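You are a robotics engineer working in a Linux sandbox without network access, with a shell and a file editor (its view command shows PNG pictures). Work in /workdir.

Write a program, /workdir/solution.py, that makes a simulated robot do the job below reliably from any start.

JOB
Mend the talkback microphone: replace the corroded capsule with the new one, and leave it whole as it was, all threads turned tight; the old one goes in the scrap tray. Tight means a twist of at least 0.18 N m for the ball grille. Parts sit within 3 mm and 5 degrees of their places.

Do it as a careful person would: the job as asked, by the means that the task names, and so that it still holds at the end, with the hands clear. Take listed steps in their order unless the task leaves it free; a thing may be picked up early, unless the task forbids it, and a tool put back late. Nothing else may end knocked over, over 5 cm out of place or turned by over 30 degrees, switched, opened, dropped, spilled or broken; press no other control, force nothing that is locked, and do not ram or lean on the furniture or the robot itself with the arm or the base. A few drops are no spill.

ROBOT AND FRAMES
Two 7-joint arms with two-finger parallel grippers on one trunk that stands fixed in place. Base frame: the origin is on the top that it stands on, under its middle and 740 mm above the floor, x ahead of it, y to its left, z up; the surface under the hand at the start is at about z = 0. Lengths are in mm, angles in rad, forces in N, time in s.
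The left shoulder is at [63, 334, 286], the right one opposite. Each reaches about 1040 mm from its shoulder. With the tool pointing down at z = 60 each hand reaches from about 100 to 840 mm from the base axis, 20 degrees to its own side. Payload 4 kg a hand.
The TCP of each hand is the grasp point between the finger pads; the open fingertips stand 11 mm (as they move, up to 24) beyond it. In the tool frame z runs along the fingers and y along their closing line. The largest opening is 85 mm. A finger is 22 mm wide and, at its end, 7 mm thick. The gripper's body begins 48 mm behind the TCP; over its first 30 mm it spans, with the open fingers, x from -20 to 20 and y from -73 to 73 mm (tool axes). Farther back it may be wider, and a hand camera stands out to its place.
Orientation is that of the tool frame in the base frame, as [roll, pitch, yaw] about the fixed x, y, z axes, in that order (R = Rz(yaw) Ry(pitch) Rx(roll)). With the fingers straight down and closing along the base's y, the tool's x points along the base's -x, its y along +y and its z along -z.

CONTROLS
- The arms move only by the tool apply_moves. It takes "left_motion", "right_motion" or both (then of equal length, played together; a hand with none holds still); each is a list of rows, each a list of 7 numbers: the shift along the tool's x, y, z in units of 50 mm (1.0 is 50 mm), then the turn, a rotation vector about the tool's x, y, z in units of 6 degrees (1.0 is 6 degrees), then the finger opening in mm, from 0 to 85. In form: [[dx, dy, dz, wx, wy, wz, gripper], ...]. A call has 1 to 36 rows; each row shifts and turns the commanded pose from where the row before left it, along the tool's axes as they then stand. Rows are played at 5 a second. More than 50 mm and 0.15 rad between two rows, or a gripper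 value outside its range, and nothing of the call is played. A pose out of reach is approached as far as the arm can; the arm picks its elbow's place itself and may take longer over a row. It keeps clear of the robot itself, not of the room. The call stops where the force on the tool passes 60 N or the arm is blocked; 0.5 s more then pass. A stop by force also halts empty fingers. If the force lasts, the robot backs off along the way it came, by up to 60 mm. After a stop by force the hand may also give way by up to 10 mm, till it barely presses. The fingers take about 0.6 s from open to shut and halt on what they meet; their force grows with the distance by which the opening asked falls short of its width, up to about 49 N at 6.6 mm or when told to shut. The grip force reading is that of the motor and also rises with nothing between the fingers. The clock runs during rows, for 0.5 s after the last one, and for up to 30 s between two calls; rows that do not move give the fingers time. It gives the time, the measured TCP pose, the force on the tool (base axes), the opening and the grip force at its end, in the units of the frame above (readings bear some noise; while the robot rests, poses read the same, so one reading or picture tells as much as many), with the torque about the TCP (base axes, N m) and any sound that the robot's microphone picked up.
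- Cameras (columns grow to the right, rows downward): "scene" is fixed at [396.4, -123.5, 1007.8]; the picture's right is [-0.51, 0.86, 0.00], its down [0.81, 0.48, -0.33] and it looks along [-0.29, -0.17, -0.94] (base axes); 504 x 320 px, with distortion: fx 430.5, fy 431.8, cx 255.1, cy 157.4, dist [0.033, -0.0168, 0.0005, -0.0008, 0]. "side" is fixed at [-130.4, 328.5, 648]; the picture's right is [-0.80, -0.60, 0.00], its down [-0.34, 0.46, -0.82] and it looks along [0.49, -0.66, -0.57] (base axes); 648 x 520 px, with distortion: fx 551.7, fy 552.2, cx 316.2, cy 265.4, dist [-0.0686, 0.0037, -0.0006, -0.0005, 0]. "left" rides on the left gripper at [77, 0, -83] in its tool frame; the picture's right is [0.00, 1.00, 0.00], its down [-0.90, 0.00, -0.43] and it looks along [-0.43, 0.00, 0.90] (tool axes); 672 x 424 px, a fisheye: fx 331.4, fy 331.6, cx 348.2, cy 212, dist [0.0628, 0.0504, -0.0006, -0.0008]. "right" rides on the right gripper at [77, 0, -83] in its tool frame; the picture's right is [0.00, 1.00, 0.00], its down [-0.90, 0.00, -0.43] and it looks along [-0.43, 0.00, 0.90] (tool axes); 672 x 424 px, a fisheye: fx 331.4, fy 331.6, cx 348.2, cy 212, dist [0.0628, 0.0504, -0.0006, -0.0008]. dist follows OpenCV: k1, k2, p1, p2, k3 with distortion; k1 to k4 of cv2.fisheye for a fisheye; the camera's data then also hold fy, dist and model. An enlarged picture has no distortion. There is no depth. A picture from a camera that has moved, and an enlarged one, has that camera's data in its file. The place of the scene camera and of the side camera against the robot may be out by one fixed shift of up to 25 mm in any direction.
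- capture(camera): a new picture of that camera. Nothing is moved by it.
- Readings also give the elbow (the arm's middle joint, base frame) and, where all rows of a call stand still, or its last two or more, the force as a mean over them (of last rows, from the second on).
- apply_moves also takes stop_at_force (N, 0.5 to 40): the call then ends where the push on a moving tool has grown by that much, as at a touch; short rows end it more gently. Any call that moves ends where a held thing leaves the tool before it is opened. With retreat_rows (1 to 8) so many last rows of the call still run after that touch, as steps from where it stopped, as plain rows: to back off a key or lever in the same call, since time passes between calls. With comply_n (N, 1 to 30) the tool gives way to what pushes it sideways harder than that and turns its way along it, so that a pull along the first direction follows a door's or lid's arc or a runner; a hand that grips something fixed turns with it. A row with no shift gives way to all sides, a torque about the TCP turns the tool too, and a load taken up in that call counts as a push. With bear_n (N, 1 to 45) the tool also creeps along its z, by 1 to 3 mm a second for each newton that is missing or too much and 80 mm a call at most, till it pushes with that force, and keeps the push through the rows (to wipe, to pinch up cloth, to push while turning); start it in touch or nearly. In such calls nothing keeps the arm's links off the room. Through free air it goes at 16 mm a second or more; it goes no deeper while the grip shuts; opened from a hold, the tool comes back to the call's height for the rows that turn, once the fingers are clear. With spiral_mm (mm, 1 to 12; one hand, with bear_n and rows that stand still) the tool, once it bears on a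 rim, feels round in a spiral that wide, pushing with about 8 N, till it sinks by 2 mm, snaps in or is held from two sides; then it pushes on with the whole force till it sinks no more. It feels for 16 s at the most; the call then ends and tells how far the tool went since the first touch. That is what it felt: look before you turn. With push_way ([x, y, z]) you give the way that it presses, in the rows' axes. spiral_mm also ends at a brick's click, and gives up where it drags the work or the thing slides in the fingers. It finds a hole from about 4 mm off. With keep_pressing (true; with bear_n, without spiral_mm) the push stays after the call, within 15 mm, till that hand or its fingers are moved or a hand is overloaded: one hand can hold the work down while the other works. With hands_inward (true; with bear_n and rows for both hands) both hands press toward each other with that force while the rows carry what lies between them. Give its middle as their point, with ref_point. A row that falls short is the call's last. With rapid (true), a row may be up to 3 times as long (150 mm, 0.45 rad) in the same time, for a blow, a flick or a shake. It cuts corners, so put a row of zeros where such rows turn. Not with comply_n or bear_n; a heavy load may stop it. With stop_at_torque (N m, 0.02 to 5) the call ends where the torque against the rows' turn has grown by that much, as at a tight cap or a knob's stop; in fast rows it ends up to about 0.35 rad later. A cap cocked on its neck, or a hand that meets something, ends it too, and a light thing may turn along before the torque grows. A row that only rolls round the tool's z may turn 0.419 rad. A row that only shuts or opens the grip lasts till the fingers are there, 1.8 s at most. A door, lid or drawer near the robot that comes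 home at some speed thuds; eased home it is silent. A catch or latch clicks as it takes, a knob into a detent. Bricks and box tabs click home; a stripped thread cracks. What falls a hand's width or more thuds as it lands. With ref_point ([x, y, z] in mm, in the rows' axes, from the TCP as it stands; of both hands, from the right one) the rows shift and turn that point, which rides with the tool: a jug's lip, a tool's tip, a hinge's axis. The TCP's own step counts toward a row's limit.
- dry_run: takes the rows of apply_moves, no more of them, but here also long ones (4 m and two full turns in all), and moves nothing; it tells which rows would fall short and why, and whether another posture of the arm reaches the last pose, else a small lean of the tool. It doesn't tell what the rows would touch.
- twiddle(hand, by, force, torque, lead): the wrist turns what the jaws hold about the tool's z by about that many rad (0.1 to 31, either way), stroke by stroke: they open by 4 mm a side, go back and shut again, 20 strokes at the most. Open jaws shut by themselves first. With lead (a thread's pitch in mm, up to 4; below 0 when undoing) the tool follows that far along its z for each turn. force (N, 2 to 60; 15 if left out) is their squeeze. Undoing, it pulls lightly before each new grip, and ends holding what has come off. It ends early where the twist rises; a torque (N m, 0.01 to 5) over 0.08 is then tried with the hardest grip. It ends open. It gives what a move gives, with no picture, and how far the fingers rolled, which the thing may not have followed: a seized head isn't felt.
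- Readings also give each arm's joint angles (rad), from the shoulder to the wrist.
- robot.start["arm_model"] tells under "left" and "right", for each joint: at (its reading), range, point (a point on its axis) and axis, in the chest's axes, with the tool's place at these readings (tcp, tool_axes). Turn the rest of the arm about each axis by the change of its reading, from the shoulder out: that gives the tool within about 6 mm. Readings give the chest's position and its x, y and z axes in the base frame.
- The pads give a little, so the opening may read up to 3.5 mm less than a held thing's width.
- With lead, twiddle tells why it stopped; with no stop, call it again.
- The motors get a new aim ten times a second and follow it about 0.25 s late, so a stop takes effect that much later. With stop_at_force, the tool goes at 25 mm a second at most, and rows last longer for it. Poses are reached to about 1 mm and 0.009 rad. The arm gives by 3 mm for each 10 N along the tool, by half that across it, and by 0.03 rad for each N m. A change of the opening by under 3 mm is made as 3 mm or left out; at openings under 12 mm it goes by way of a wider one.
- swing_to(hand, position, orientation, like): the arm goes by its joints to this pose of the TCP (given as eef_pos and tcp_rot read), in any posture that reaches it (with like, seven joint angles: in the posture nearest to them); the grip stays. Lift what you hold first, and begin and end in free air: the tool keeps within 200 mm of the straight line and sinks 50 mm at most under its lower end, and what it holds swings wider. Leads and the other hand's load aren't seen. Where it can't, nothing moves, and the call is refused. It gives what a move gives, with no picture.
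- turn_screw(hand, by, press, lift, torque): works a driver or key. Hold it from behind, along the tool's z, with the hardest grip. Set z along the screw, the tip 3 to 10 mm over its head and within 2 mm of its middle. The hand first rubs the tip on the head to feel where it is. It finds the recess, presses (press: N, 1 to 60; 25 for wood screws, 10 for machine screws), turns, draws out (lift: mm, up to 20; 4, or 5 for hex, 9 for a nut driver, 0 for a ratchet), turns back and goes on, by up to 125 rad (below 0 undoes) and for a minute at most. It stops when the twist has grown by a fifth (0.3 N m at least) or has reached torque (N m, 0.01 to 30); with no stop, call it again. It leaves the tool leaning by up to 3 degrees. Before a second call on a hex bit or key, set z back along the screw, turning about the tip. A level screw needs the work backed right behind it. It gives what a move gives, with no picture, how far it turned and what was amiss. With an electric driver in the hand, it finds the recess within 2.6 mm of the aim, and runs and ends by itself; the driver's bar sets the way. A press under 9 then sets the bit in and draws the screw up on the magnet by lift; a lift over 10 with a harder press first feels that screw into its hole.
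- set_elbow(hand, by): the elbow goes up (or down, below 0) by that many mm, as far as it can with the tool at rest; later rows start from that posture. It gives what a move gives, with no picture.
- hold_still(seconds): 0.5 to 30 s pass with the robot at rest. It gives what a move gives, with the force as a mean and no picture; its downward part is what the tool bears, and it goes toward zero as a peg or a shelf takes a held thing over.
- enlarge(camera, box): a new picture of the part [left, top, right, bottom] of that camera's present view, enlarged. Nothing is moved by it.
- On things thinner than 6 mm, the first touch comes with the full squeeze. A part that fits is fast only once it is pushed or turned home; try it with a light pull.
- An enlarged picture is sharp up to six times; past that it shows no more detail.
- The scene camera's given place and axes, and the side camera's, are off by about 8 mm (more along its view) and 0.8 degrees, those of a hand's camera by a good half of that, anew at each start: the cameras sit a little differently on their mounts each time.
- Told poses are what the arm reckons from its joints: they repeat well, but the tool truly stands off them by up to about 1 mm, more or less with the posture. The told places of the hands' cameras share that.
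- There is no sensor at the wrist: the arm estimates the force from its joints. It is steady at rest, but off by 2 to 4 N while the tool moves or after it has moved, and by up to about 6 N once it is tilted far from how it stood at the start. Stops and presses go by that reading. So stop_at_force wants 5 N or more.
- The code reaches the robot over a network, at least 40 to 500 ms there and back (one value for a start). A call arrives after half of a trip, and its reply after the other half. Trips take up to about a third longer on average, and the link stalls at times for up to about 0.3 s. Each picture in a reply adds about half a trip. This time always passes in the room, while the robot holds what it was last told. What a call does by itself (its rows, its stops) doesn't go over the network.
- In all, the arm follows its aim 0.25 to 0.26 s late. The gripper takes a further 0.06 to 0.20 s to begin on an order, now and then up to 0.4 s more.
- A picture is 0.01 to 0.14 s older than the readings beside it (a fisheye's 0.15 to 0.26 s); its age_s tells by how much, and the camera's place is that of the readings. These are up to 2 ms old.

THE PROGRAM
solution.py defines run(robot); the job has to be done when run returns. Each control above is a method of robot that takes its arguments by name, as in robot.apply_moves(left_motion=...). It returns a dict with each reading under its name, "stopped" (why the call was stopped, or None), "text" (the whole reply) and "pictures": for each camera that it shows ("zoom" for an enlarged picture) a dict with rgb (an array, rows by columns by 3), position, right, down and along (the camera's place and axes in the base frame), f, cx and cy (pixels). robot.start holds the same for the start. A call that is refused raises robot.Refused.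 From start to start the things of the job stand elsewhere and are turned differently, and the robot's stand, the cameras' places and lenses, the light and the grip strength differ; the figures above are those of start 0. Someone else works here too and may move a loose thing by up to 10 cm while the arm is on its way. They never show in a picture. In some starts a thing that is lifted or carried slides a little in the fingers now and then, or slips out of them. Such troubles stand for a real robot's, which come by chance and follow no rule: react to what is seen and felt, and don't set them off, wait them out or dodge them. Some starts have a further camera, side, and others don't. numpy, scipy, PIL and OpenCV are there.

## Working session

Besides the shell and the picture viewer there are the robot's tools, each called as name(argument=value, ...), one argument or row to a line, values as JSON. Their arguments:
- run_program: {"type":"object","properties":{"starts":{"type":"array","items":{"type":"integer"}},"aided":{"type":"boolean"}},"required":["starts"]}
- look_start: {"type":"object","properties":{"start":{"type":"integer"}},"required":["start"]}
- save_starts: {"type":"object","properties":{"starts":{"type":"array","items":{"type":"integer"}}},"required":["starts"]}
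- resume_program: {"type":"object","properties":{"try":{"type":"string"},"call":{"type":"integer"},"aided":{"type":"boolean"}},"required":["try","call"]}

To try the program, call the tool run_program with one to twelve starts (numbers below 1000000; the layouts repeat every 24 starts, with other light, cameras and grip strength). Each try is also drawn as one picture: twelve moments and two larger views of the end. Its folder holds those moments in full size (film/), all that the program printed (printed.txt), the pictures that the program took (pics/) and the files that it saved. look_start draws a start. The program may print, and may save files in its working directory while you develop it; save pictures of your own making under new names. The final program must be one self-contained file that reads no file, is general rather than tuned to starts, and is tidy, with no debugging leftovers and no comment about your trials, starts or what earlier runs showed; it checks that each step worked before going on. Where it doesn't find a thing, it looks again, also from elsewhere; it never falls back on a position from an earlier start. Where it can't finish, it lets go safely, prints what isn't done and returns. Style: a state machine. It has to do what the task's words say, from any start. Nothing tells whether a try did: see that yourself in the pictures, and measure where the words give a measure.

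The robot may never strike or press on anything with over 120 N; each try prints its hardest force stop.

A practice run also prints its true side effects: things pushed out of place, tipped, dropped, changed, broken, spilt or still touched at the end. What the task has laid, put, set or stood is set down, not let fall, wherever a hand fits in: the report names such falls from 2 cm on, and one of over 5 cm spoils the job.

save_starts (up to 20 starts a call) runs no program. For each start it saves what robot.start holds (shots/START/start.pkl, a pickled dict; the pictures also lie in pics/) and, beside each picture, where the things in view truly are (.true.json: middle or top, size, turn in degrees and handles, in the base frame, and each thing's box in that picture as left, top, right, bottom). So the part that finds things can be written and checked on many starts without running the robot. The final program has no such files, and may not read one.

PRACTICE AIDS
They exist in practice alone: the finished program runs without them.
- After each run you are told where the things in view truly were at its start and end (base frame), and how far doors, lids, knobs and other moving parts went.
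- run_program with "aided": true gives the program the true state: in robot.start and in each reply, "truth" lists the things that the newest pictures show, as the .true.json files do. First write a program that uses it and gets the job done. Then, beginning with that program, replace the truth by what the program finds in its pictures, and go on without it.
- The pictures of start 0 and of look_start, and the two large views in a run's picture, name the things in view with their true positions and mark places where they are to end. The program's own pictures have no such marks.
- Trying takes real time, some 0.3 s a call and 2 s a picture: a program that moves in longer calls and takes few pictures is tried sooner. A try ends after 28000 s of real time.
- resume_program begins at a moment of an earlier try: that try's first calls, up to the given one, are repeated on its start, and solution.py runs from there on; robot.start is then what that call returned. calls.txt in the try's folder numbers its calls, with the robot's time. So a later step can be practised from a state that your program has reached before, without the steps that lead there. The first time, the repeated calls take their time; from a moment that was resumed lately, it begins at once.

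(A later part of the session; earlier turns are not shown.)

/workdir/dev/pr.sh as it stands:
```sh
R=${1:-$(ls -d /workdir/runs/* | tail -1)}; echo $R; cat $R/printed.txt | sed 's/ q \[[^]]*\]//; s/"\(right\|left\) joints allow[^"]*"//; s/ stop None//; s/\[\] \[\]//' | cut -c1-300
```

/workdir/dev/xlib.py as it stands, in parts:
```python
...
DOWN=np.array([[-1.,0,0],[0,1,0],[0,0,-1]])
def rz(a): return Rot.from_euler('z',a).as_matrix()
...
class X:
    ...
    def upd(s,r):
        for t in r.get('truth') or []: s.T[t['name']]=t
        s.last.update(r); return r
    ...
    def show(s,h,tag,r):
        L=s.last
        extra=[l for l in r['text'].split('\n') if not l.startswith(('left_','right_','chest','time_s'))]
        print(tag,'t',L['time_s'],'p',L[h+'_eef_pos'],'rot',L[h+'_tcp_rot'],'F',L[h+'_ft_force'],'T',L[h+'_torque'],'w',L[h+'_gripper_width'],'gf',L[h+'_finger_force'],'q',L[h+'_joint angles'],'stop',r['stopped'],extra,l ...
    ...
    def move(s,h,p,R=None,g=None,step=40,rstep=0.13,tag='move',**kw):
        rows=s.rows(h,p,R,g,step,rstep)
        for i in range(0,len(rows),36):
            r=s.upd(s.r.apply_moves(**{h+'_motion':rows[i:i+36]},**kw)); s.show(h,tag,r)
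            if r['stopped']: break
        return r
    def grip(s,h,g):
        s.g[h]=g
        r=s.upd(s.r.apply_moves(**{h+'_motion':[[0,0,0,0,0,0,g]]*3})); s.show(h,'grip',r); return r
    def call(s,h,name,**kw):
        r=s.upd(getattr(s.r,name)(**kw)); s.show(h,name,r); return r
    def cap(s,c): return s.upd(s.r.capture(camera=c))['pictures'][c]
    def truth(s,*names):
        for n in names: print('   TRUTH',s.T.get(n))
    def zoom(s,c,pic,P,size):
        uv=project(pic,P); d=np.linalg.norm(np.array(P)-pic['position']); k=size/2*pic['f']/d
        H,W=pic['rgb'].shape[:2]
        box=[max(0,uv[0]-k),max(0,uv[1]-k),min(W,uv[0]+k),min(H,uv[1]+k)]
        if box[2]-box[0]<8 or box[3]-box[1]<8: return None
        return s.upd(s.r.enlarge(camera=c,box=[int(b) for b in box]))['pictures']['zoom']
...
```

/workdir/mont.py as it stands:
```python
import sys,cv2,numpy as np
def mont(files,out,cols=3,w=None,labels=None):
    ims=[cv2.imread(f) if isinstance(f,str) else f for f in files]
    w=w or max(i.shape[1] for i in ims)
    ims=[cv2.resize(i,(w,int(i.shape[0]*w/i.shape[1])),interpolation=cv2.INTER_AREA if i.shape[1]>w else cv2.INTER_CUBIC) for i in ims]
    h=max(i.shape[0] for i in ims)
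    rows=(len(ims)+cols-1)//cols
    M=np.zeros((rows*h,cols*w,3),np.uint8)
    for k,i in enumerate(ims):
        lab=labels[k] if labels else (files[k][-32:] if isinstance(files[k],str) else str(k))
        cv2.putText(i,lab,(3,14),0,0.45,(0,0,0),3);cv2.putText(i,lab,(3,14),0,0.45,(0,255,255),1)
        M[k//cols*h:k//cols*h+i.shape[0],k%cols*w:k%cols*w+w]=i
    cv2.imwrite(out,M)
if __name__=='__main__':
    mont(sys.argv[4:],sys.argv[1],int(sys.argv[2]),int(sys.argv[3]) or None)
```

resume_program(
  try="006_start3",
  call=45,
  aided=true,
)

```text
start 3: the program ran to its end; ended at 207 s after 24 calls; force stops 0; side effects: mr grille is still touched; picture: runs/009_start3/film.png
truly, at the start (base frame, mm): new capsule middle [197.0, 270.0, 12.0], turned 2.0 degrees; ball grille middle [255.0, 150.0, 156.0], turned -90.0 degrees; scrap top [210.0, -46.0, 4.0], turned -85.0 degrees; microphone leaflet middle [430.0, 204.0, 143.0], turned -89.0 degrees; guitar neck middle [565.0, 200.0, 133.0], turned 90.0 degrees; talkback microphone middle [255.0, 150.0, 68.0], turned -90.0 degrees; scrap tray middle [210.0, -46.0, 13.0], turned -85.0 degrees; green patch plug middle [380.0, 535.0, 7.0], turned -178.0 degrees; green patch plug middle [340.0, 535.0, 7.0], turned -178.0 degrees; red patch plug middle [300.0, 535.0, 7.0], turned -178.0 degrees; red patch plug middle [260.0, 535.0, 7.0], turned -178.0 degrees; maple block middle [660.0, -140.0, 135.0], turned 90.0 degrees; green patch lead middle [361.0, 659.0, 3.0]; capsule board middle [267.0, 358.0, 7.0], turned -97.0 degrees; fret press ram middle [731.0, 200.0, 271.0], slid to 0.0 (shut 0.0, open 25.0); red patch lead middle [281.0, 659.0, 3.0]
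truly, at the end (base frame, mm): new capsule middle [197.0, 270.0, 12.0], turned 2.0 degrees; ball grille middle [303.0, 520.0, 318.0], turned -89.0 degrees; corroded capsule middle [255.0, 150.0, 146.0], turned -90.0 degrees; scrap top [210.0, -46.0, 4.0], turned -85.0 degrees; talkback microphone middle [255.0, 150.0, 68.0], turned -90.0 degrees; microphone leaflet middle [430.0, 204.0, 143.0], turned -89.0 degrees; scrap tray middle [210.0, -46.0, 13.0], turned -85.0 degrees; capsule board middle [267.0, 358.0, 7.0], turned -97.0 degrees; red patch plug middle [300.0, 535.0, 7.0], turned -178.0 degrees; green patch plug middle [340.0, 535.0, 7.0], turned -178.0 degrees; red patch plug middle [260.0, 535.0, 7.0], turned -178.0 degrees; guitar neck middle [565.0, 200.0, 133.0], turned 90.0 degrees; green patch plug middle [380.0, 535.0, 7.0], turned -178.0 degrees; red patch lead middle [281.0, 659.0, 3.0]; green patch lead middle [361.0, 659.0, 3.0]; yellow patch plug middle [260.0, -236.0, 7.0], turned 2.0 degrees
truly, parts that move: fret press ram slides from 0 (shut) to 25 (open) mm: 0 at the start, 0 to 0 on the way, 0 at the end
[]
push t 196.4 p [255.6, 150.7, 186.8] rot [3.136, 0.002, 3.138] F [3.1, -1.8, 14.8] T [0.09, 0.42, -0.03] w 0.0 gf 43.1 q [1.155, 0.595, -0.044, 1.431, 0.028, 1.11, 1.934] stop None ["right joints allow a turn about the tool's z of: [5.585, -1.92]"] []
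push t 197.8 p [255.6, 150.8, 186.8] rot [3.136, 0.002, 3.138] F [2.5, -2.6, 18.1] T [0.04, 0.38, -0.03] w 0.0 gf 43.2 q [1.155, 0.595, -0.044, 1.433, 0.028, 1.11, 1.934] stop None ["right joints allow a turn about the tool's z of: [5.585, -1.92]"] []
push t 199.1 p [255.7, 150.8, 186.8] rot [3.136, 0.002, 3.138] F [2.4, -3.5, 21.6] T [-0.02, 0.43, -0.03] w 0.0 gf 43.2 q [1.155, 0.595, -0.045, 1.433, 0.028, 1.108, 1.932] stop None ["right joints allow a turn about the tool's z of: [5.585, -1.92]"] []
push t 200.5 p [255.7, 151.0, 186.7] rot [3.135, 0.004, 3.138] F [2.0, -4.6, 24.7] T [-0.05, 0.45, -0.03] w 0.0 gf 42.9 q [1.154, 0.595, -0.045, 1.433, 0.028, 1.108, 1.932] stop None ["right joints allow a turn about the tool's z of: [5.585, -1.92]"] []
push t 201.9 p [255.7, 151.1, 186.6] rot [3.135, 0.004, 3.138] F [1.7, -5.6, 27.9] T [-0.08, 0.47, -0.02] w 0.0 gf 43.1 q [1.154, 0.595, -0.045, 1.433, 0.03, 1.108, 1.932] stop None ["right joints allow a turn about the tool's z of: [5.585, -1.92]"] []
push t 203.3 p [255.9, 152.1, 186.8] rot [3.135, 0.004, 3.138] F [1.6, -5.2, 30.3] T [-0.21, 0.49, -0.05] w 0.0 gf 42.6 q [1.154, 0.595, -0.047, 1.431, 0.03, 1.107, 1.932] stop None ["right joints allow a turn about the tool's z of: [5.585, -1.92]"] []
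push t 204.7 p [255.8, 151.0, 186.0] rot [3.135, 0.002, 3.138] F [-0.6, -6.7, 33.1] T [-0.28, 0.39, 0.0] w 0.0 gf 42.8 q [1.152, 0.595, -0.047, 1.435, 0.03, 1.105, 1.934] stop None ["right joints allow a turn about the tool's z of: [5.585, -1.92]", 'heard: snap'] []
   TRUTH {'name': 'corroded capsule', 'centre': [255.0, 150.0, 146.0], 'size': [23.0, 23.0, 33.0], 'yaw': -90.0, 'tilt': 1, 'foot_top_z': [129.0, 162.0]}
up t 206.6 p [255.4, 149.5, 226.8] rot [-3.141, 0.0, 3.136] F [0.7, 0.1, 0.8] T [0.05, 0.17, -0.06] w 0.0 gf 42.6 q [1.162, 0.559, -0.033, 1.36, 0.019, 1.225, 1.941] stop None ["right joints allow a turn about the tool's z of: [5.585, -1.92]"] []
   TRUTH {'name': 'corroded capsule', 'centre': [255.0, 150.0, 146.0], 'size': [23.0, 23.0, 33.0], 'yaw': -90.0, 'tilt': 0, 'foot_top_z': [129.0, 162.0]}
   TRUTH {'name': 'talkback microphone', 'centre': [255.0, 150.0, 68.0], 'size': [120.0, 120.0, 136.0], 'yaw': -90.0, 'tilt': 0, 'foot_top_z': [0.0, 136.0]}
```

```bash
cd /workdir; dev/pr.sh | sed 's/ rot \[[^]]*\]//; s/ T \[[^]]*\]//; s/ w 22.8 gf [0-9.]*//';  R=$(ls -d runs/* | tail -1); python3 mont.py v/a.png 3 600 $(ls $R/pics/*zoom.png)
```

```text
/workdir/runs/009_start3
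move t 178.1 p [254.5, 150.7, 200.7] F [-0.4, 1.9, -0.4] 
move t 179.5 p [255.5, 150.1, 174.0] F [0.9, -0.8, 1.7] 
move t 181.1 p [254.8, 149.9, 163.1] F [0.1, -1.0, -1.2] 
grip t 182.9 p [254.7, 150.0, 163.0] F [-0.1, -1.5, -1.0] w 50.4 gf 0.1 
move t 184.5 p [255.4, 149.9, 200.9] F [-0.6, -0.5, -0.4] w 50.4 gf 0.1 
   TRUTH {'name': 'corroded capsule', 'centre': [255.0, 149.0, 147.0], 'size': [23.0, 23.0, 33.0], 'yaw': -90.0, 'tilt': 0, 'foot_top_z': [130.0, 163.0]}
grip t 186.6 p [255.2, 149.9, 200.0] F [-0.7, -0.5, -0.4] w 0.0 gf 42.0 
move t 188.2 p [255.2, 150.2, 189.3] F [1.6, 1.0, -0.7] w 0.0 gf 43.1 
push t 189.6 p [255.3, 150.1, 188.5] F [0.8, -0.5, 0.8] w 0.0 gf 42.7 
push t 190.9 p [255.3, 150.2, 187.3] F [2.6, -1.2, 1.9] w 0.0 gf 42.2 
push t 192.3 p [255.4, 150.4, 187.3] F [2.2, -1.8, 5.9] w 0.0 gf 42.9 
push t 193.7 p [255.4, 150.6, 187.2] F [3.4, -0.1, 8.5] w 0.0 gf 42.9 
push t 195.0 p [255.6, 150.7, 186.9] F [2.2, -1.2, 11.6] w 0.0 gf 42.6 
push t 196.4 p [255.6, 150.7, 186.8] F [3.1, -1.8, 14.8] w 0.0 gf 43.1 
push t 197.8 p [255.6, 150.8, 186.8] F [2.5, -2.6, 18.1] w 0.0 gf 43.2 
push t 199.1 p [255.7, 150.8, 186.8] F [2.4, -3.5, 21.6] w 0.0 gf 43.2 
push t 200.5 p [255.7, 151.0, 186.7] F [2.0, -4.6, 24.7] w 0.0 gf 42.9 
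push t 201.9 p [255.7, 151.1, 186.6] F [1.7, -5.6, 27.9] w 0.0 gf 43.1 
push t 203.3 p [255.9, 152.1, 186.8] F [1.6, -5.2, 30.3] w 0.0 gf 42.6 
push t 204.7 p [255.8, 151.0, 186.0] F [-0.6, -6.7, 33.1] w 0.0 gf 42.8 [, 'heard: snap'] []
   TRUTH {'name': 'corroded capsule', 'centre': [255.0, 150.0, 146.0], 'size': [23.0, 23.0, 33.0], 'yaw': -90.0, 'tilt': 1, 'foot_top_z': [129.0, 162.0]}
up t 206.6 p [255.4, 149.5, 226.8] F [0.7, 0.1, 0.8] w 0.0 gf 42.6 
   TRUTH {'name': 'corroded capsule', 'centre': [255.0, 150.0, 146.0], 'size': [23.0, 23.0, 33.0], 'yaw': -90.0, 'tilt': 0, 'foot_top_z': [129.0, 162.0]}
   TRUTH {'name': 'talkback microphone', 'centre': [255.0, 150.0, 68.0], 'size': [120.0, 120.0, 136.0], 'yaw': -90.0, 'tilt': 0, 'foot_top_z': [0.0, 136.0]}
```

View /workdir/v/a.png

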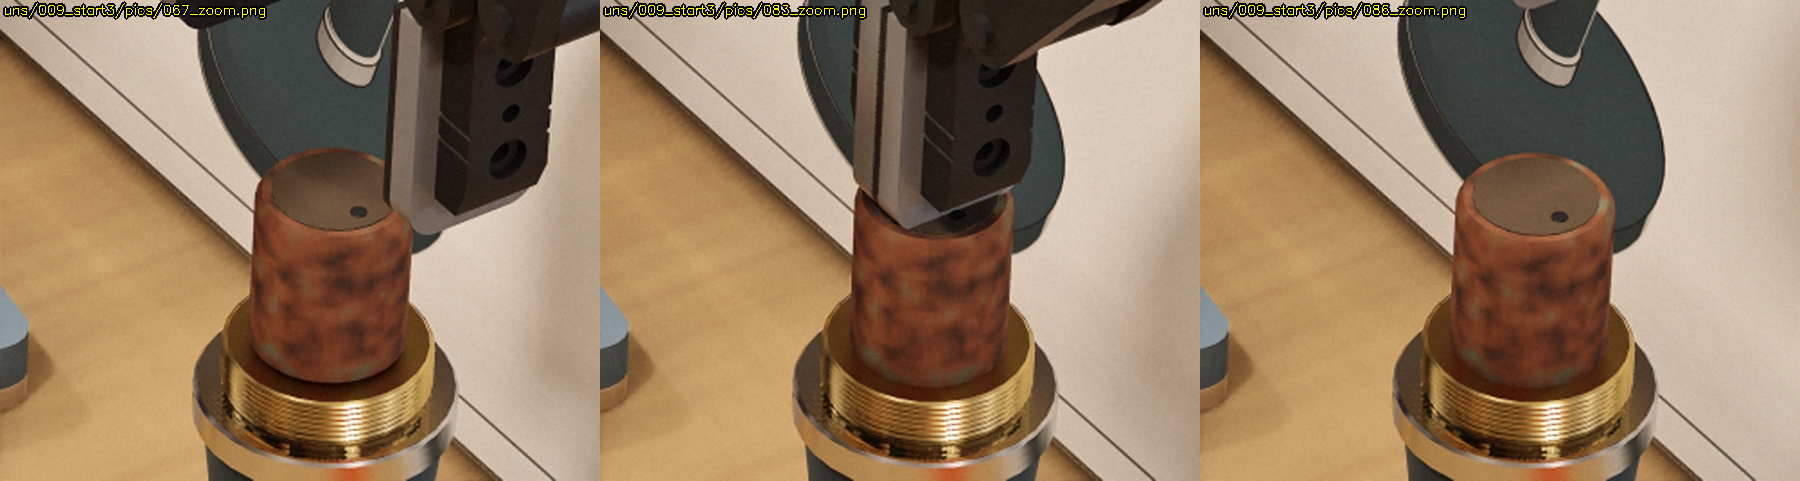

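```bash
cd /workdir; cat > dev/e3.py <<'E'
def run(robot):
    x=X(robot); h='right'; x.g[h]=10; x.g['left']=45
    c=np.array([255,150,145.]); side=x.cap('side')
    R=rz(-math.pi/2)@DOWN
    x.move(h,[255,150,200],R)
    x.move(h,[255,150,175],R,step=10)
    x.move(h,[254.5,150,163],R,step=3)
    x.grip(h,50)
    x.move(h,[255,150,200],R,step=10)
    x.zoom('side',side,c,70); x.truth('corroded capsule')
    x.grip(h,0)
    x.move(h,[255,150,190],R,step=3)
    for i in range(20):
        r=x.upd(robot.apply_moves(right_motion=[[0,0,2/50,0,0,0,0]]+[[0,0,0,0,0,0,0]]*2)); x.show(h,'push',r)
        if x.last['right_ft_force'][2]>50 or 'heard' in r['text'] or r['stopped']: break
    print(r)
    x.zoom('side',side,c,70); x.truth('corroded capsule')
    r=x.upd(robot.apply_moves(right_motion=[[0,0,-.3,0,0,0,0]]*4)); x.show(h,'up',r)
    x.zoom('side',side,c,70); x.truth('corroded capsule','talkback microphone')
    x.move(h,[255,150,200],R,g=50,step=10)
    x.move(h,[255,150,163],R,g=50,step=10)
    x.grip(h,10)
    for i in range(4):
        r=x.upd(robot.apply_moves(right_motion=[[0,0,0,0,0,-1,10]]+[[0,0,0,0,0,0,10]]*2)); x.show(h,'turn',r)
    x.zoom('side',side,c,70); x.truth('corroded capsule','talkback microphone')
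    for i in range(10):
        r=x.upd(robot.apply_moves(right_motion=[[0,0,-1/50,0,0,0,10]]+[[0,0,0,0,0,0,10]]*2)); x.show(h,'pull',r)
E
cat dev/xlib.py dev/e3.py > solution.py
```

```text
(no output)
```

resume_program(
  try="006_start3",
  call=45,
  aided=true,
)

```text
start 3: the program ran to its end; ended at 235 s after 42 calls; force stops 0; side effects: mr dead is still touched; mr grille is still touched; picture: runs/010_start3/film.png
truly, at the start (base frame, mm): new capsule middle [197.0, 270.0, 12.0], turned 2.0 degrees; ball grille middle [255.0, 150.0, 156.0], turned -90.0 degrees; scrap top [210.0, -46.0, 4.0], turned -85.0 degrees; microphone leaflet middle [430.0, 204.0, 143.0], turned -89.0 degrees; guitar neck middle [565.0, 200.0, 133.0], turned 90.0 degrees; talkback microphone middle [255.0, 150.0, 68.0], turned -90.0 degrees; scrap tray middle [210.0, -46.0, 13.0], turned -85.0 degrees; green patch plug middle [380.0, 535.0, 7.0], turned -178.0 degrees; green patch plug middle [340.0, 535.0, 7.0], turned -178.0 degrees; red patch plug middle [300.0, 535.0, 7.0], turned -178.0 degrees; red patch plug middle [260.0, 535.0, 7.0], turned -178.0 degrees; maple block middle [660.0, -140.0, 135.0], turned 90.0 degrees; green patch lead middle [361.0, 659.0, 3.0]; capsule board middle [267.0, 358.0, 7.0], turned -97.0 degrees; fret press ram middle [731.0, 200.0, 271.0], slid to 0.0 (shut 0.0, open 25.0); red patch lead middle [281.0, 659.0, 3.0]
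truly, at the end (base frame, mm): new capsule middle [197.0, 270.0, 12.0], turned 2.0 degrees; ball grille middle [303.0, 520.0, 318.0], turned -89.0 degrees; corroded capsule middle [255.0, 149.0, 149.0], turned -164.0 degrees; scrap top [210.0, -46.0, 4.0], turned -85.0 degrees; talkback microphone middle [255.0, 149.0, 71.0], turned -91.0 degrees; microphone leaflet middle [430.0, 204.0, 143.0], turned -89.0 degrees; scrap tray middle [210.0, -46.0, 13.0], turned -85.0 degrees; capsule board middle [267.0, 358.0, 7.0], turned -97.0 degrees; guitar neck middle [565.0, 200.0, 133.0], turned 90.0 degrees; red patch plug middle [300.0, 535.0, 7.0], turned -178.0 degrees; green patch plug middle [340.0, 535.0, 7.0], turned -178.0 degrees; red patch plug middle [260.0, 535.0, 7.0], turned -178.0 degrees; green patch plug middle [380.0, 535.0, 7.0], turned -178.0 degrees; red patch lead middle [281.0, 659.0, 3.0]; green patch lead middle [361.0, 659.0, 3.0]; yellow patch plug middle [260.0, -236.0, 7.0], turned 2.0 degrees
truly, parts that move: fret press ram slides from 0 (shut) to 25 (open) mm: 0 at the start, 0 to 0 on the way, 0 at the end
.7, 149.9, 163.5] rot [3.14, 0.002, 1.992] F [1.0, -0.3, -2.3] T [0.31, 0.01, 0.05] w 22.8 gf 52.8 q [1.323, 0.623, 0.23, 1.473, -0.152, 1.063, 0.93] stop None ["right joints allow a turn about the tool's z of: [4.538, -2.967]"] []
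pull t 223.6 p [254.7, 149.9, 163.5] rot [3.14, 0.002, 1.992] F [0.9, 0.1, -5.8] T [0.26, 0.0, 0.05] w 22.8 gf 52.4 q [1.323, 0.623, 0.23, 1.473, -0.15, 1.063, 0.93] stop None ["right joints allow a turn about the tool's z of: [4.538, -2.967]"] []
pull t 225.0 p [254.7, 149.9, 163.5] rot [3.14, 0.002, 1.992] F [1.1, 0.1, -9.1] T [0.27, 0.03, 0.06] w 22.8 gf 52.6 q [1.321, 0.623, 0.23, 1.473, -0.15, 1.063, 0.93] stop None ["right joints allow a turn about the tool's z of: [4.538, -2.967]"] []
pull t 226.3 p [254.7, 149.9, 163.5] rot [-3.141, 0.002, 1.992] F [0.9, 0.4, -11.2] T [0.27, 0.0, 0.05] w 22.8 gf 52.7 q [1.321, 0.623, 0.229, 1.473, -0.15, 1.063, 0.93] stop None ["right joints allow a turn about the tool's z of: [4.538, -2.967]"] []
pull t 227.7 p [254.7, 149.7, 163.6] rot [-3.141, 0.002, 1.992] F [1.0, 0.0, -13.0] T [0.31, 0.03, 0.06] w 22.8 gf 52.8 q [1.321, 0.623, 0.229, 1.473, -0.15, 1.063, 0.93] stop None ["right joints allow a turn about the tool's z of: [4.538, -2.967]"] []
pull t 229.1 p [254.5, 149.1, 163.6] rot [-3.14, 0.004, 1.991] F [0.2, -1.2, -14.5] T [0.18, 0.09, 0.05] w 22.8 gf 53.0 q [1.321, 0.623, 0.229, 1.471, -0.15, 1.068, 0.93] stop None ["right joints allow a turn about the tool's z of: [4.538, -2.967]"] []
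pull t 230.4 p [255.0, 149.3, 163.7] rot [-3.14, 0.004, 1.991] F [0.3, -0.2, -15.9] T [0.03, 0.11, 0.1] w 22.8 gf 53.2 q [1.321, 0.625, 0.229, 1.47, -0.15, 1.068, 0.93] stop None ["right joints allow a turn about the tool's z of: [4.538, -2.967]"] []
pull t 231.8 p [254.5, 149.8, 164.3] rot [-3.14, 0.004, 1.991] F [1.4, -0.1, -15.7] T [0.08, 0.29, 0.05] w 22.8 gf 52.1 q [1.321, 0.625, 0.229, 1.468, -0.15, 1.072, 0.929] stop None ["right joints allow a turn about the tool's z of: [4.538, -2.967]"] []
pull t 233.1 p [255.0, 149.6, 166.2] rot [-3.14, 0.004, 1.991] F [0.1, -1.1, -18.3] T [0.08, 0.09, 0.02] w 22.8 gf 53.1 q [1.321, 0.621, 0.229, 1.466, -0.148, 1.075, 0.929] stop None ["right joints allow a turn about the tool's z of: [4.538, -2.967]"] []
pull t 234.5 p [254.6, 149.2, 167.0] rot [-3.14, 0.004, 1.991] F [0.1, 0.1, -18.9] T [-0.05, 0.08, 0.0] w 22.8 gf 53.1 q [1.321, 0.62, 0.229, 1.466, -0.148, 1.077, 0.929] stop None ["right joints allow a turn about the tool's z of: [4.538, -2.967]"] []
```

```bash
cd /workdir; dev/pr.sh | sed 's/ rot \[[^]]*\]//; s/ w 22.8 gf [0-9.]*//'; grep -o "'heard': [^,]*," $(ls -d runs/* | tail -1)/printed.txt
```

```text
/workdir/runs/010_start3
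move t 180.3 p [254.7, 151.3, 200.4] F [0.8, 0.9, -0.3] T [-0.07, 0.13, 0.01] 
move t 181.7 p [255.7, 149.1, 175.1] F [0.7, 1.1, -0.9] T [-0.19, 0.01, 0.02] 
move t 183.4 p [254.8, 150.3, 163.5] F [-0.2, 0.1, -0.5] T [-0.08, -0.03, 0.01] 
grip t 185.2 p [254.8, 150.3, 163.6] F [-0.2, 0.6, 0.0] T [-0.03, -0.01, 0.01] w 50.4 gf 0.0 
move t 186.9 p [254.7, 149.8, 199.5] F [2.1, -0.2, -0.5] T [0.08, 0.33, 0.01] w 50.4 gf 0.0 
   TRUTH {'name': 'corroded capsule', 'centre': [255.0, 150.0, 147.0], 'size': [23.0, 23.0, 33.0], 'yaw': 180.0, 'tilt': 0, 'foot_top_z': [130.0, 163.0]}
grip t 189.2 p [254.7, 149.8, 199.4] F [1.9, -0.4, -0.2] T [0.1, 0.31, 0.01] w 0.0 gf 42.5 
move t 190.8 p [254.8, 150.1, 190.1] F [0.9, -0.8, -1.3] T [0.12, 0.11, -0.05] w 0.0 gf 42.2 
push t 192.2 p [255.2, 150.4, 188.1] F [1.7, 0.7, 0.9] T [-0.04, 0.24, -0.02] w 0.0 gf 42.2 
push t 193.6 p [255.1, 150.5, 187.3] F [0.9, -0.3, 3.1] T [0.12, 0.14, 0.02] w 0.0 gf 42.6 
push t 194.9 p [255.2, 150.6, 187.2] F [0.6, -1.3, 6.7] T [0.08, 0.15, 0.03] w 0.0 gf 42.6 
push t 196.3 p [255.3, 150.6, 187.2] F [0.1, -2.4, 10.0] T [0.03, 0.16, 0.03] w 0.0 gf 42.6 
push t 197.6 p [255.5, 150.7, 187.1] F [-0.1, -3.6, 13.6] T [0.01, 0.21, 0.02] w 0.0 gf 43.3 
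push t 199.0 p [255.5, 150.7, 187.1] F [-0.3, -4.6, 17.0] T [-0.03, 0.25, 0.03] w 0.0 gf 42.4 
push t 200.4 p [255.6, 150.7, 187.1] F [-1.2, -5.3, 20.5] T [-0.12, 0.2, 0.03] w 0.0 gf 43.4 
push t 201.8 p [255.4, 150.7, 187.0] F [-0.5, -5.4, 21.9] T [-0.11, 0.19, 0.03] w 0.0 gf 42.6 
push t 203.2 p [255.5, 150.8, 187.0] F [-1.0, -7.0, 26.9] T [-0.17, 0.23, 0.03] w 0.0 gf 42.9 
push t 204.5 p [255.5, 150.8, 186.9] F [-1.2, -7.7, 28.5] T [-0.15, 0.21, 0.03] w 0.0 gf 42.4 
push t 205.9 p [255.6, 150.6, 186.8] F [-1.6, -7.2, 31.7] T [-0.21, 0.21, 0.03] w 0.0 gf 42.8 
push t 207.2 p [255.1, 150.4, 185.9] F [-2.8, -9.8, 33.9] T [-0.37, 0.18, 0.0] w 0.0 gf 42.8 [, 'heard: snap'] []
{'stopped': None, 'text': "time_s: 207.2\nleft_eef_pos: [301.7, 520.3, 330.1]\nleft_tcp_rot: [-3.14, 0.0, 3.14]\nleft_ft_force: [2.0, -1.5, -0.5]\nleft_mean force: [1.99, -1.53, -0.44]\nleft_torque: [0.17, 0.27, 0.1]\nleft_gripper_width: 52.4\nleft_finger_force: 52.2\nleft_joint angles: [-2.512, -0.
   TRUTH {'name': 'corroded capsule', 'centre': [255.0, 150.0, 146.0], 'size': [23.0, 23.0, 33.0], 'yaw': 180.0, 'tilt': 0, 'foot_top_z': [129.0, 162.0]}
up t 209.2 p [254.8, 149.9, 225.8] F [-0.3, 2.2, -1.8] T [-0.29, -0.07, -0.17] w 0.0 gf 42.7 
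   TRUTH {'name': 'corroded capsule', 'centre': [255.0, 150.0, 146.0], 'size': [23.0, 23.0, 33.0], 'yaw': 180.0, 'tilt': 0, 'foot_top_z': [129.0, 162.0]}
   TRUTH {'name': 'talkback microphone', 'centre': [255.0, 150.0, 68.0], 'size': [120.0, 120.0, 136.0], 'yaw': -90.0, 'tilt': 0, 'foot_top_z': [0.0, 136.0]}
move t 211.0 p [255.5, 150.5, 200.2] F [-0.6, 1.5, 1.7] T [-0.16, -0.24, -0.05] w 50.4 gf 0.0 
move t 212.5 p [254.6, 149.9, 163.3] F [0.4, -0.9, 2.9] T [0.08, 0.13, -0.02] w 50.4 gf 0.0 
grip t 214.3 p [254.8, 149.9, 163.5] F [1.5, -0.4, 3.1] T [0.03, 0.2, -0.04] 
turn t 215.7 p [254.8, 149.9, 163.5] F [1.1, -1.6, 1.3] T [0.25, 0.13, -0.06] 
turn t 217.0 p [254.7, 149.9, 163.5] F [1.0, -0.3, -0.3] T [0.08, 0.05, -0.05] 
turn t 218.4 p [254.7, 149.9, 163.5] F [-0.4, 0.9, -0.2] T [-0.08, -0.06, -0.01] 
turn t 219.7 p [254.7, 149.9, 163.5] F [0.8, -1.2, 0.0] T [0.25, 0.03, 0.03] 
   TRUTH {'name': 'corroded capsule', 'centre': [255.0, 150.0, 146.0], 'size': [23.0, 23.0, 33.0], 'yaw': -164.0, 'tilt': 0, 'foot_top_z': [129.0, 162.0]}
   TRUTH {'name': 'talkback microphone', 'centre': [255.0, 150.0, 68.0], 'size': [120.0, 120.0, 136.0], 'yaw': -90.0, 'tilt': 0, 'foot_top_z': [0.0, 136.0]}
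pull t 222.2 p [254.7, 149.9, 163.5] F [1.0, -0.3, -2.3] T [0.31, 0.01, 0.05] 
pull t 223.6 p [254.7, 149.9, 163.5] F [0.9, 0.1, -5.8] T [0.26, 0.0, 0.05] 
pull t 225.0 p [254.7, 149.9, 163.5] F [1.1, 0.1, -9.1] T [0.27, 0.03, 0.06] 
pull t 226.3 p [254.7, 149.9, 163.5] F [0.9, 0.4, -11.2] T [0.27, 0.0, 0.05] 
pull t 227.7 p [254.7, 149.7, 163.6] F [1.0, 0.0, -13.0] T [0.31, 0.03, 0.06] 
pull t 229.1 p [254.5, 149.1, 163.6] F [0.2, -1.2, -14.5] T [0.18, 0.09, 0.05] 
pull t 230.4 p [255.0, 149.3, 163.7] F [0.3, -0.2, -15.9] T [0.03, 0.11, 0.1] 
pull t 231.8 p [254.5, 149.8, 164.3] F [1.4, -0.1, -15.7] T [0.08, 0.29, 0.05] 
pull t 233.1 p [255.0, 149.6, 166.2] F [0.1, -1.1, -18.3] T [0.08, 0.09, 0.02] 
pull t 234.5 p [254.6, 149.2, 167.0] F [0.1, 0.1, -18.9] T [-0.05, 0.08, 0.0] 
'heard': 'snap',
```

```bash
cd /workdir; cat > dev/e4.py <<'E'
def run(robot):
    x=X(robot); h='left'; x.g[h]=10
    c=np.array([255,150,150.]); side=x.cap('side')
    x.move(h,[254.5,149.5,185],DOWN,step=10)
    x.move(h,[254.5,149.5,178],DOWN,step=3)
    x.zoom('side',side,c,100); x.truth('ball grille')
    r=x.upd(robot.apply_moves(left_motion=[[0,0,1/50,0,0,0,10]]*15,stop_at_force=6)); x.show(h,'touch',r)
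    x.zoom('side',side,c,100); x.truth('ball grille')
    for i in range(5):
        r=x.call(h,'twiddle',hand=h,by=6.28,force=25,lead=1.0,torque=0.25)
        x.zoom('side',side,c-[0,0,50],220); x.truth('ball grille','talkback microphone')
        if r['stopped']: break
    x.grip(h,10)
    for i in range(14):
        r=x.upd(robot.apply_moves(left_motion=[[0,0,0,0,0,.3,10]]+[[0,0,0,0,0,0,10]]*2)); x.show(h,'turn',r)
        if i%3==1: x.zoom('side',side,c-[0,0,50],220); x.truth('ball grille','talkback microphone')
    for i in range(14):
        r=x.upd(robot.apply_moves(left_motion=[[0,0,0,0,0,-.3,10]]+[[0,0,0,0,0,0,10]]*2)); x.show(h,'back',r)
        if i%3==1: x.zoom('side',side,c-[0,0,50],220); x.truth('ball grille','talkback microphone')
E
cat dev/xlib.py dev/e4.py > solution.py
```

```text
(no output)
```

resume_program(
  try="005_start3",
  call=20,
  aided=true,
)

```text
start 3: the program ran to its end; ended at 284 s after 51 calls; force stops 0; side effects: mr grille is still touched; picture: runs/011_start3/film.png
truly, at the start (base frame, mm): new capsule middle [197.0, 270.0, 12.0], turned 2.0 degrees; ball grille middle [255.0, 150.0, 156.0], turned -90.0 degrees; scrap top [210.0, -46.0, 4.0], turned -85.0 degrees; microphone leaflet middle [430.0, 204.0, 143.0], turned -89.0 degrees; guitar neck middle [565.0, 200.0, 133.0], turned 90.0 degrees; talkback microphone middle [255.0, 150.0, 68.0], turned -90.0 degrees; scrap tray middle [210.0, -46.0, 13.0], turned -85.0 degrees; green patch plug middle [380.0, 535.0, 7.0], turned -178.0 degrees; green patch plug middle [340.0, 535.0, 7.0], turned -178.0 degrees; red patch plug middle [300.0, 535.0, 7.0], turned -178.0 degrees; red patch plug middle [260.0, 535.0, 7.0], turned -178.0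 degrees; maple block middle [660.0, -140.0, 135.0], turned 90.0 degrees; green patch lead middle [361.0, 659.0, 3.0]; capsule board middle [267.0, 358.0, 7.0], turned -97.0 degrees; fret press ram middle [731.0, 200.0, 271.0], slid to 0.0 (shut 0.0, open 25.0); red patch lead middle [281.0, 659.0, 3.0]
truly, at the end (base frame, mm): new capsule middle [197.0, 270.0, 12.0], turned 2.0 degrees; ball grille middle [255.0, 150.0, 156.0], turned -69.0 degrees; corroded capsule middle [255.0, 150.0, 146.0], turned -93.0 degrees; scrap top [210.0, -46.0, 4.0], turned -85.0 degrees; talkback microphone middle [255.0, 150.0, 68.0], turned -93.0 degrees; microphone leaflet middle [430.0, 204.0, 143.0], turned -89.0 degrees; scrap tray middle [210.0, -46.0, 13.0], turned -85.0 degrees; capsule board middle [267.0, 358.0, 7.0], turned -97.0 degrees; guitar neck middle [565.0, 200.0, 133.0], turned 90.0 degrees; maple block middle [660.0, -140.0, 135.0], turned 90.0 degrees; fret press ram middle [731.0, 200.0, 271.0], slid to 0.0 (shut 0.0, open 25.0); blue patch plug middle [380.0, -236.0, 7.0], turned 2.0 degrees; blue patch plug middle [340.0, -236.0, 7.0], turned 2.0 degrees; purple patch plug middle [420.0, -236.0, 7.0], turned 2.0 degrees; yellow patch plug middle [300.0, -236.0, 7.0], turned 2.0 degrees; purple patch plug middle [460.0, -236.0, 7.0], turned 2.0 degrees
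truly, parts that move: fret press ram slides from 0 (shut) to 25 (open) mm: 0 at the start, 0 to 0 on the way, 0 at the end
rn about the tool's z of: [1.396, -6.109]"] []
   TRUTH {'name': 'ball grille', 'centre': [255.0, 150.0, 156.0], 'size': [53.0, 53.0, 56.0], 'yaw': -80.0, 'tilt': 0, 'foot_top_z': [128.0, 184.0]}
   TRUTH {'name': 'talkback microphone', 'centre': [255.0, 150.0, 68.0], 'size': [120.0, 120.0, 136.0], 'yaw': -93.0, 'tilt': 0, 'foot_top_z': [0.0, 136.0]}
back t 276.1 p [254.9, 149.8, 168.7] rot [-3.128, 0.003, -2.154] F [1.2, 3.4, 1.0] T [0.06, 0.33, -0.18] w 50.8 gf 44.8 q [-1.36, -0.305, -1.81, 2.246, -0.398, 0.845, 1.96] stop None ["left joints allow a turn about the tool's z of: [1.396, -6.109]"] []
back t 277.5 p [254.8, 149.8, 168.7] rot [-3.126, 0.003, -2.113] F [0.8, 4.5, 1.4] T [-0.14, 0.3, -0.11] w 50.8 gf 45.1 q [-1.353, -0.312, -1.798, 2.246, -0.407, 0.848, 1.93] stop None ["left joints allow a turn about the tool's z of: [1.396, -6.109]"] []
back t 278.9 p [254.8, 149.8, 168.7] rot [-3.126, 0.003, -2.08] F [0.8, 3.2, 1.1] T [0.1, 0.22, -0.07] w 50.8 gf 45.2 q [-1.346, -0.318, -1.787, 2.246, -0.414, 0.852, 1.904] stop None ["left joints allow a turn about the tool's z of: [1.396, -6.109]"] []
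   TRUTH {'name': 'ball grille', 'centre': [255.0, 150.0, 156.0], 'size': [53.0, 53.0, 56.0], 'yaw': -74.0, 'tilt': 0, 'foot_top_z': [128.0, 184.0]}
   TRUTH {'name': 'talkback microphone', 'centre': [255.0, 150.0, 68.0], 'size': [120.0, 120.0, 136.0], 'yaw': -93.0, 'tilt': 0, 'foot_top_z': [0.0, 136.0]}
back t 280.6 p [254.8, 149.8, 168.7] rot [-3.126, 0.002, -2.053] F [0.8, 3.5, 0.5] T [0.01, 0.24, -0.06] w 50.8 gf 45.3 q [-1.344, -0.323, -1.78, 2.246, -0.421, 0.855, 1.887] stop None ["left joints allow a turn about the tool's z of: [1.396, -6.109]"] []
back t 282.0 p [254.8, 149.8, 168.7] rot [-3.126, 0.001, -2.021] F [1.4, 0.2, -0.6] T [0.11, 0.25, -0.09] w 50.8 gf 44.7 q [-1.339, -0.328, -1.77, 2.246, -0.428, 0.859, 1.864] stop None ["left joints allow a turn about the tool's z of: [1.571, -5.934]"] []
back t 283.3 p [254.8, 149.8, 168.7] rot [-3.126, 0.002, -1.986] F [0.3, 2.2, -1.4] T [0.24, 0.08, 0.01] w 50.8 gf 45.0 q [-1.333, -0.335, -1.759, 2.246, -0.435, 0.864, 1.838] stop None ["left joints allow a turn about the tool's z of: [1.571, -5.934]"] []
   TRUTH {'name': 'ball grille', 'centre': [255.0, 150.0, 156.0], 'size': [53.0, 53.0, 56.0], 'yaw': -69.0, 'tilt': 0, 'foot_top_z': [128.0, 184.0]}
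   TRUTH {'name': 'talkback microphone', 'centre': [255.0, 150.0, 68.0], 'size': [120.0, 120.0, 136.0], 'yaw': -93.0, 'tilt': 0, 'foot_top_z': [0.0, 136.0]}
```

```bash
cd /workdir; dev/pr.sh | sed "s/'size': \[[^]]*\],//; s/ w 52.. gf [0-9.]*//"
```

```text
/workdir/runs/011_start3
move t 148.0 p [254.4, 150.6, 184.7] rot [-3.14, 0.0, 3.138] F [0.8, 0.6, -1.2] T [-0.05, 0.11, 0.14] 
move t 149.4 p [254.3, 149.3, 178.2] rot [-3.14, -0.002, 3.138] F [1.9, 0.7, -0.6] T [-0.07, 0.38, 0.17] 
   TRUTH {'name': 'ball grille', 'centre': [255.0, 150.0, 166.0],  'yaw': -89.0, 'tilt': 0, 'foot_top_z': [138.0, 194.0]}
touch t 152.2 p [254.3, 148.9, 171.4] rot [-3.14, 0.0, 3.138] F [1.8, 1.9, 0.1] T [-0.03, 0.43, 0.14] stop stopped in row 8 (left hand): the force on the tool changed by as much as was asked; the commanded pose now lies on the row's line, as far along as the tool got [, "stopped in ro
   TRUTH {'name': 'ball grille', 'centre': [255.0, 150.0, 159.0],  'yaw': -89.0, 'tilt': 0, 'foot_top_z': [131.0, 187.0]}
twiddle t 175.2 p [255.6, 149.1, 170.0] rot [-3.138, -0.004, 0.0] F [2.0, 0.5, -0.1] T [0.03, 0.31, 0.13] w 64.7 gf 0.1 ['fingers rolled: 6.283', 'strokes: 3'] []
   TRUTH {'name': 'ball grille', 'centre': [255.0, 150.0, 158.0],  'yaw': -89.0, 'tilt': 0, 'foot_top_z': [130.0, 186.0]}
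   TRUTH {'name': 'talkback microphone', 'centre': [255.0, 150.0, 68.0],  'yaw': -90.0, 'tilt': 0, 'foot_top_z': [0.0, 136.0]}
twiddle t 198.8 p [255.9, 149.6, 169.5] rot [-3.136, 0.007, -3.138] F [-0.2, 0.2, 1.5] T [-0.08, 0.12, 0.04] w 64.7 gf 0.1 ['fingers rolled: 6.283', 'strokes: 3'] []
   TRUTH {'name': 'ball grille', 'centre': [255.0, 150.0, 157.0],  'yaw': -89.0, 'tilt': 0, 'foot_top_z': [129.0, 185.0]}
   TRUTH {'name': 'talkback microphone', 'centre': [255.0, 150.0, 68.0],  'yaw': -90.0, 'tilt': 0, 'foot_top_z': [0.0, 136.0]}
twiddle t 239.3 p [255.1, 149.4, 168.6] rot [-3.126, -0.004, -1.984] F [0.2, 2.0, 1.1] T [-0.26, 0.07, 0.37] w 65.3 gf 0.0 stop the twist at the wrist rose to the torque asked for ['fingers rolled: 5.62', 'strokes: 4', 'stopped: the twist at the wrist rose to the torque asked for'] []
   TRUTH {'name': 'ball grille', 'centre': [255.0, 150.0, 156.0],  'yaw': -83.0, 'tilt': 0, 'foot_top_z': [128.0, 184.0]}
   TRUTH {'name': 'talkback microphone', 'centre': [255.0, 150.0, 68.0],  'yaw': -90.0, 'tilt': 0, 'foot_top_z': [0.0, 136.0]}
grip t 241.5 p [255.1, 149.4, 168.9] rot [-3.128, -0.004, -1.984] F [0.2, 2.0, 1.3] T [-0.25, 0.07, 0.37] 
turn t 242.9 p [255.1, 149.4, 168.9] rot [-3.126, -0.004, -2.009] F [1.1, 1.3, 2.5] T [-0.18, 0.2, 0.66] 
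turn t 244.2 p [255.1, 149.4, 168.8] rot [-3.126, -0.003, -2.037] F [1.8, 1.4, 2.3] T [-0.28, 0.35, 0.64] 
   TRUTH {'name': 'ball grille', 'centre': [255.0, 150.0, 156.0],  'yaw': -86.0, 'tilt': 0, 'foot_top_z': [128.0, 184.0]}
   TRUTH {'name': 'talkback microphone', 'centre': [255.0, 150.0, 68.0],  'yaw': -90.0, 'tilt': 0, 'foot_top_z': [0.0, 136.0]}
turn t 246.0 p [255.1, 149.4, 168.8] rot [-3.126, -0.004, -2.068] F [1.0, 0.3, 1.9] T [0.0, 0.17, 0.54] 
turn t 247.4 p [255.1, 149.4, 168.8] rot [-3.126, -0.005, -2.091] F [0.5, 0.1, 1.7] T [-0.03, 0.15, 0.84] 
turn t 248.8 p [255.1, 149.4, 168.8] rot [-3.128, -0.005, -2.122] F [-0.2, -0.8, 1.3] T [0.09, 0.1, 0.74] 
   TRUTH {'name': 'ball grille', 'centre': [255.0, 150.0, 156.0],  'yaw': -89.0, 'tilt': 0, 'foot_top_z': [128.0, 184.0]}
   TRUTH {'name': 'talkback microphone', 'centre': [255.0, 150.0, 68.0],  'yaw': -90.0, 'tilt': 0, 'foot_top_z': [0.0, 136.0]}
turn t 250.5 p [255.3, 149.8, 168.7] rot [-3.126, -0.002, -2.164] F [0.3, -0.5, 1.4] T [0.11, 0.01, 0.55] 
turn t 251.9 p [255.4, 149.9, 168.7] rot [-3.128, -0.003, -2.196] F [-0.2, 1.0, 0.4] T [-0.02, -0.16, 0.53] 
turn t 253.2 p [255.4, 149.9, 168.7] rot [-3.128, -0.003, -2.229] F [1.1, -0.4, 1.0] T [0.18, 0.05, 0.42] 
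   TRUTH {'name': 'ball grille', 'centre': [255.0, 150.0, 156.0],  'yaw': -89.0, 'tilt': 0, 'foot_top_z': [128.0, 184.0]}
   TRUTH {'name': 'talkback microphone', 'centre': [255.0, 150.0, 68.0],  'yaw': -90.0, 'tilt': 0, 'foot_top_z': [0.0, 136.0]}
turn t 255.0 p [255.3, 149.8, 168.7] rot [-3.129, 0.002, -2.267] F [1.7, 0.4, 0.2] T [0.07, 0.06, 0.2] w 51.6 gf 47.7 
turn t 256.4 p [255.2, 149.6, 168.8] rot [-3.13, 0.0, -2.295] F [0.7, 0.7, 0.2] T [-0.08, 0.09, 0.15] w 51.2 gf 46.6 
turn t 257.7 p [255.3, 149.7, 168.8] rot [-3.131, 0.0, -2.323] F [0.5, 1.5, 0.0] T [-0.1, 0.03, 0.46] w 50.8 gf 45.7 
   TRUTH {'name': 'ball grille', 'centre': [255.0, 150.0, 156.0],  'yaw': -89.0, 'tilt': 0, 'foot_top_z': [128.0, 184.0]}
   TRUTH {'name': 'talkback microphone', 'centre': [255.0, 150.0, 68.0],  'yaw': -90.0, 'tilt': 0, 'foot_top_z': [0.0, 136.0]}
turn t 259.5 p [255.4, 149.8, 168.8] rot [-3.131, 0.0, -2.339] F [0.6, 0.8, 0.4] T [-0.07, 0.06, 0.75] w 50.8 gf 45.5 
turn t 260.9 p [255.2, 149.8, 168.8] rot [-3.131, 0.003, -2.382] F [2.0, 0.0, -0.2] T [0.15, 0.28, 0.53] w 50.8 gf 45.4 
turn t 262.2 p [255.0, 149.9, 168.7] rot [-3.131, 0.003, -2.41] F [1.1, -0.7, -0.1] T [0.29, 0.42, 0.58] w 50.8 gf 45.5 
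   TRUTH {'name': 'ball grille', 'centre': [255.0, 150.0, 156.0],  'yaw': -93.0, 'tilt': 0, 'foot_top_z': [128.0, 184.0]}
   TRUTH {'name': 'talkback microphone', 'centre': [255.0, 150.0, 68.0],  'yaw': -93.0, 'tilt': 0, 'foot_top_z': [0.0, 136.0]}
back t 264.0 p [255.0, 149.9, 168.7] rot [-3.131, 0.003, -2.403] F [1.6, 2.5, -0.7] T [0.31, 0.36, -0.25] w 50.8 gf 45.4 
back t 265.4 p [255.0, 149.9, 168.7] rot [-3.131, 0.002, -2.374] F [1.2, 0.3, 0.2] T [0.32, 0.18, -0.31] w 50.8 gf 45.1 
   TRUTH {'name': 'ball grille', 'centre': [255.0, 150.0, 156.0],  'yaw': -91.0, 'tilt': 0, 'foot_top_z': [128.0, 184.0]}
   TRUTH {'name': 'talkback microphone', 'centre': [255.0, 150.0, 68.0],  'yaw': -93.0, 'tilt': 0, 'foot_top_z': [0.0, 136.0]}
back t 267.1 p [255.0, 149.8, 168.7] rot [-3.131, 0.002, -2.341] F [1.6, 1.1, -0.2] T [-0.02, 0.14, -0.29] w 50.8 gf 44.9 
back t 268.5 p [254.9, 149.8, 168.7] rot [-3.129, 0.004, -2.311] F [2.4, 1.3, -0.7] T [-0.1, 0.27, -0.34] w 50.8 gf 45.0 
back t 269.9 p [254.9, 149.8, 168.7] rot [-3.129, 0.003, -2.278] F [2.1, 3.5, 0.1] T [-0.12, 0.3, -0.26] w 50.8 gf 44.8 
   TRUTH {'name': 'ball grille', 'centre': [255.0, 150.0, 156.0],  'yaw': -85.0, 'tilt': 0, 'foot_top_z': [128.0, 184.0]}
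   TRUTH {'name': 'talkback microphone', 'centre': [255.0, 150.0, 68.0],  'yaw': -93.0, 'tilt': 0, 'foot_top_z': [0.0, 136.0]}
back t 271.6 p [254.9, 149.8, 168.7] rot [-3.129, 0.004, -2.244] F [1.5, 3.0, -0.5] T [0.15, 0.26, -0.21] w 50.8 gf 45.0 
back t 273.0 p [254.9, 149.8, 168.7] rot [-3.129, 0.003, -2.211] F [1.1, 3.7, -0.7] T [0.05, 0.29, -0.16] w 50.8 gf 44.9 
back t 274.4 p [254.9, 149.8, 168.7] rot [-3.128, 0.004, -2.183] F [-0.1, 4.0, -0.1] T [-0.09, 0.17, -0.18] w 50.8 gf 45.0 
   TRUTH {'name': 'ball grille', 'centre': [255.0, 150.0, 156.0],  'yaw': -80.0, 'tilt': 0, 'foot_top_z': [128.0, 184.0]}
   TRUTH {'name': 'talkback microphone', 'centre': [255.0, 150.0, 68.0],  'yaw': -93.0, 'tilt': 0, 'foot_top_z': [0.0, 136.0]}
back t 276.1 p [254.9, 149.8, 168.7] rot [-3.128, 0.003, -2.154] F [1.2, 3.4, 1.0] T [0.06, 0.33, -0.18] w 50.8 gf 44.8 
back t 277.5 p [254.8, 149.8, 168.7] rot [-3.126, 0.003, -2.113] F [0.8, 4.5, 1.4] T [-0.14, 0.3, -0.11] w 50.8 gf 45.1 
back t 278.9 p [254.8, 149.8, 168.7] rot [-3.126, 0.003, -2.08] F [0.8, 3.2, 1.1] T [0.1, 0.22, -0.07] w 50.8 gf 45.2 
   TRUTH {'name': 'ball grille', 'centre': [255.0, 150.0, 156.0],  'yaw': -74.0, 'tilt': 0, 'foot_top_z': [128.0, 184.0]}
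   TRUTH {'name': 'talkback microphone', 'centre': [255.0, 150.0, 68.0],  'yaw': -93.0, 'tilt': 0, 'foot_top_z': [0.0, 136.0]}
back t 280.6 p [254.8, 149.8, 168.7] rot [-3.126, 0.002, -2.053] F [0.8, 3.5, 0.5] T [0.01, 0.24, -0.06] w 50.8 gf 45.3 
back t 282.0 p [254.8, 149.8, 168.7] rot [-3.126, 0.001, -2.021] F [1.4, 0.2, -0.6] T [0.11, 0.25, -0.09] w 50.8 gf 44.7 
back t 283.3 p [254.8, 149.8, 168.7] rot [-3.126, 0.002, -1.986] F [0.3, 2.2, -1.4] T [0.24, 0.08, 0.01] w 50.8 gf 45.0 
   TRUTH {'name': 'ball grille', 'centre': [255.0, 150.0, 156.0],  'yaw': -69.0, 'tilt': 0, 'foot_top_z': [128.0, 184.0]}
   TRUTH {'name': 'talkback microphone', 'centre': [255.0, 150.0, 68.0],  'yaw': -93.0, 'tilt': 0, 'foot_top_z': [0.0, 136.0]}
```

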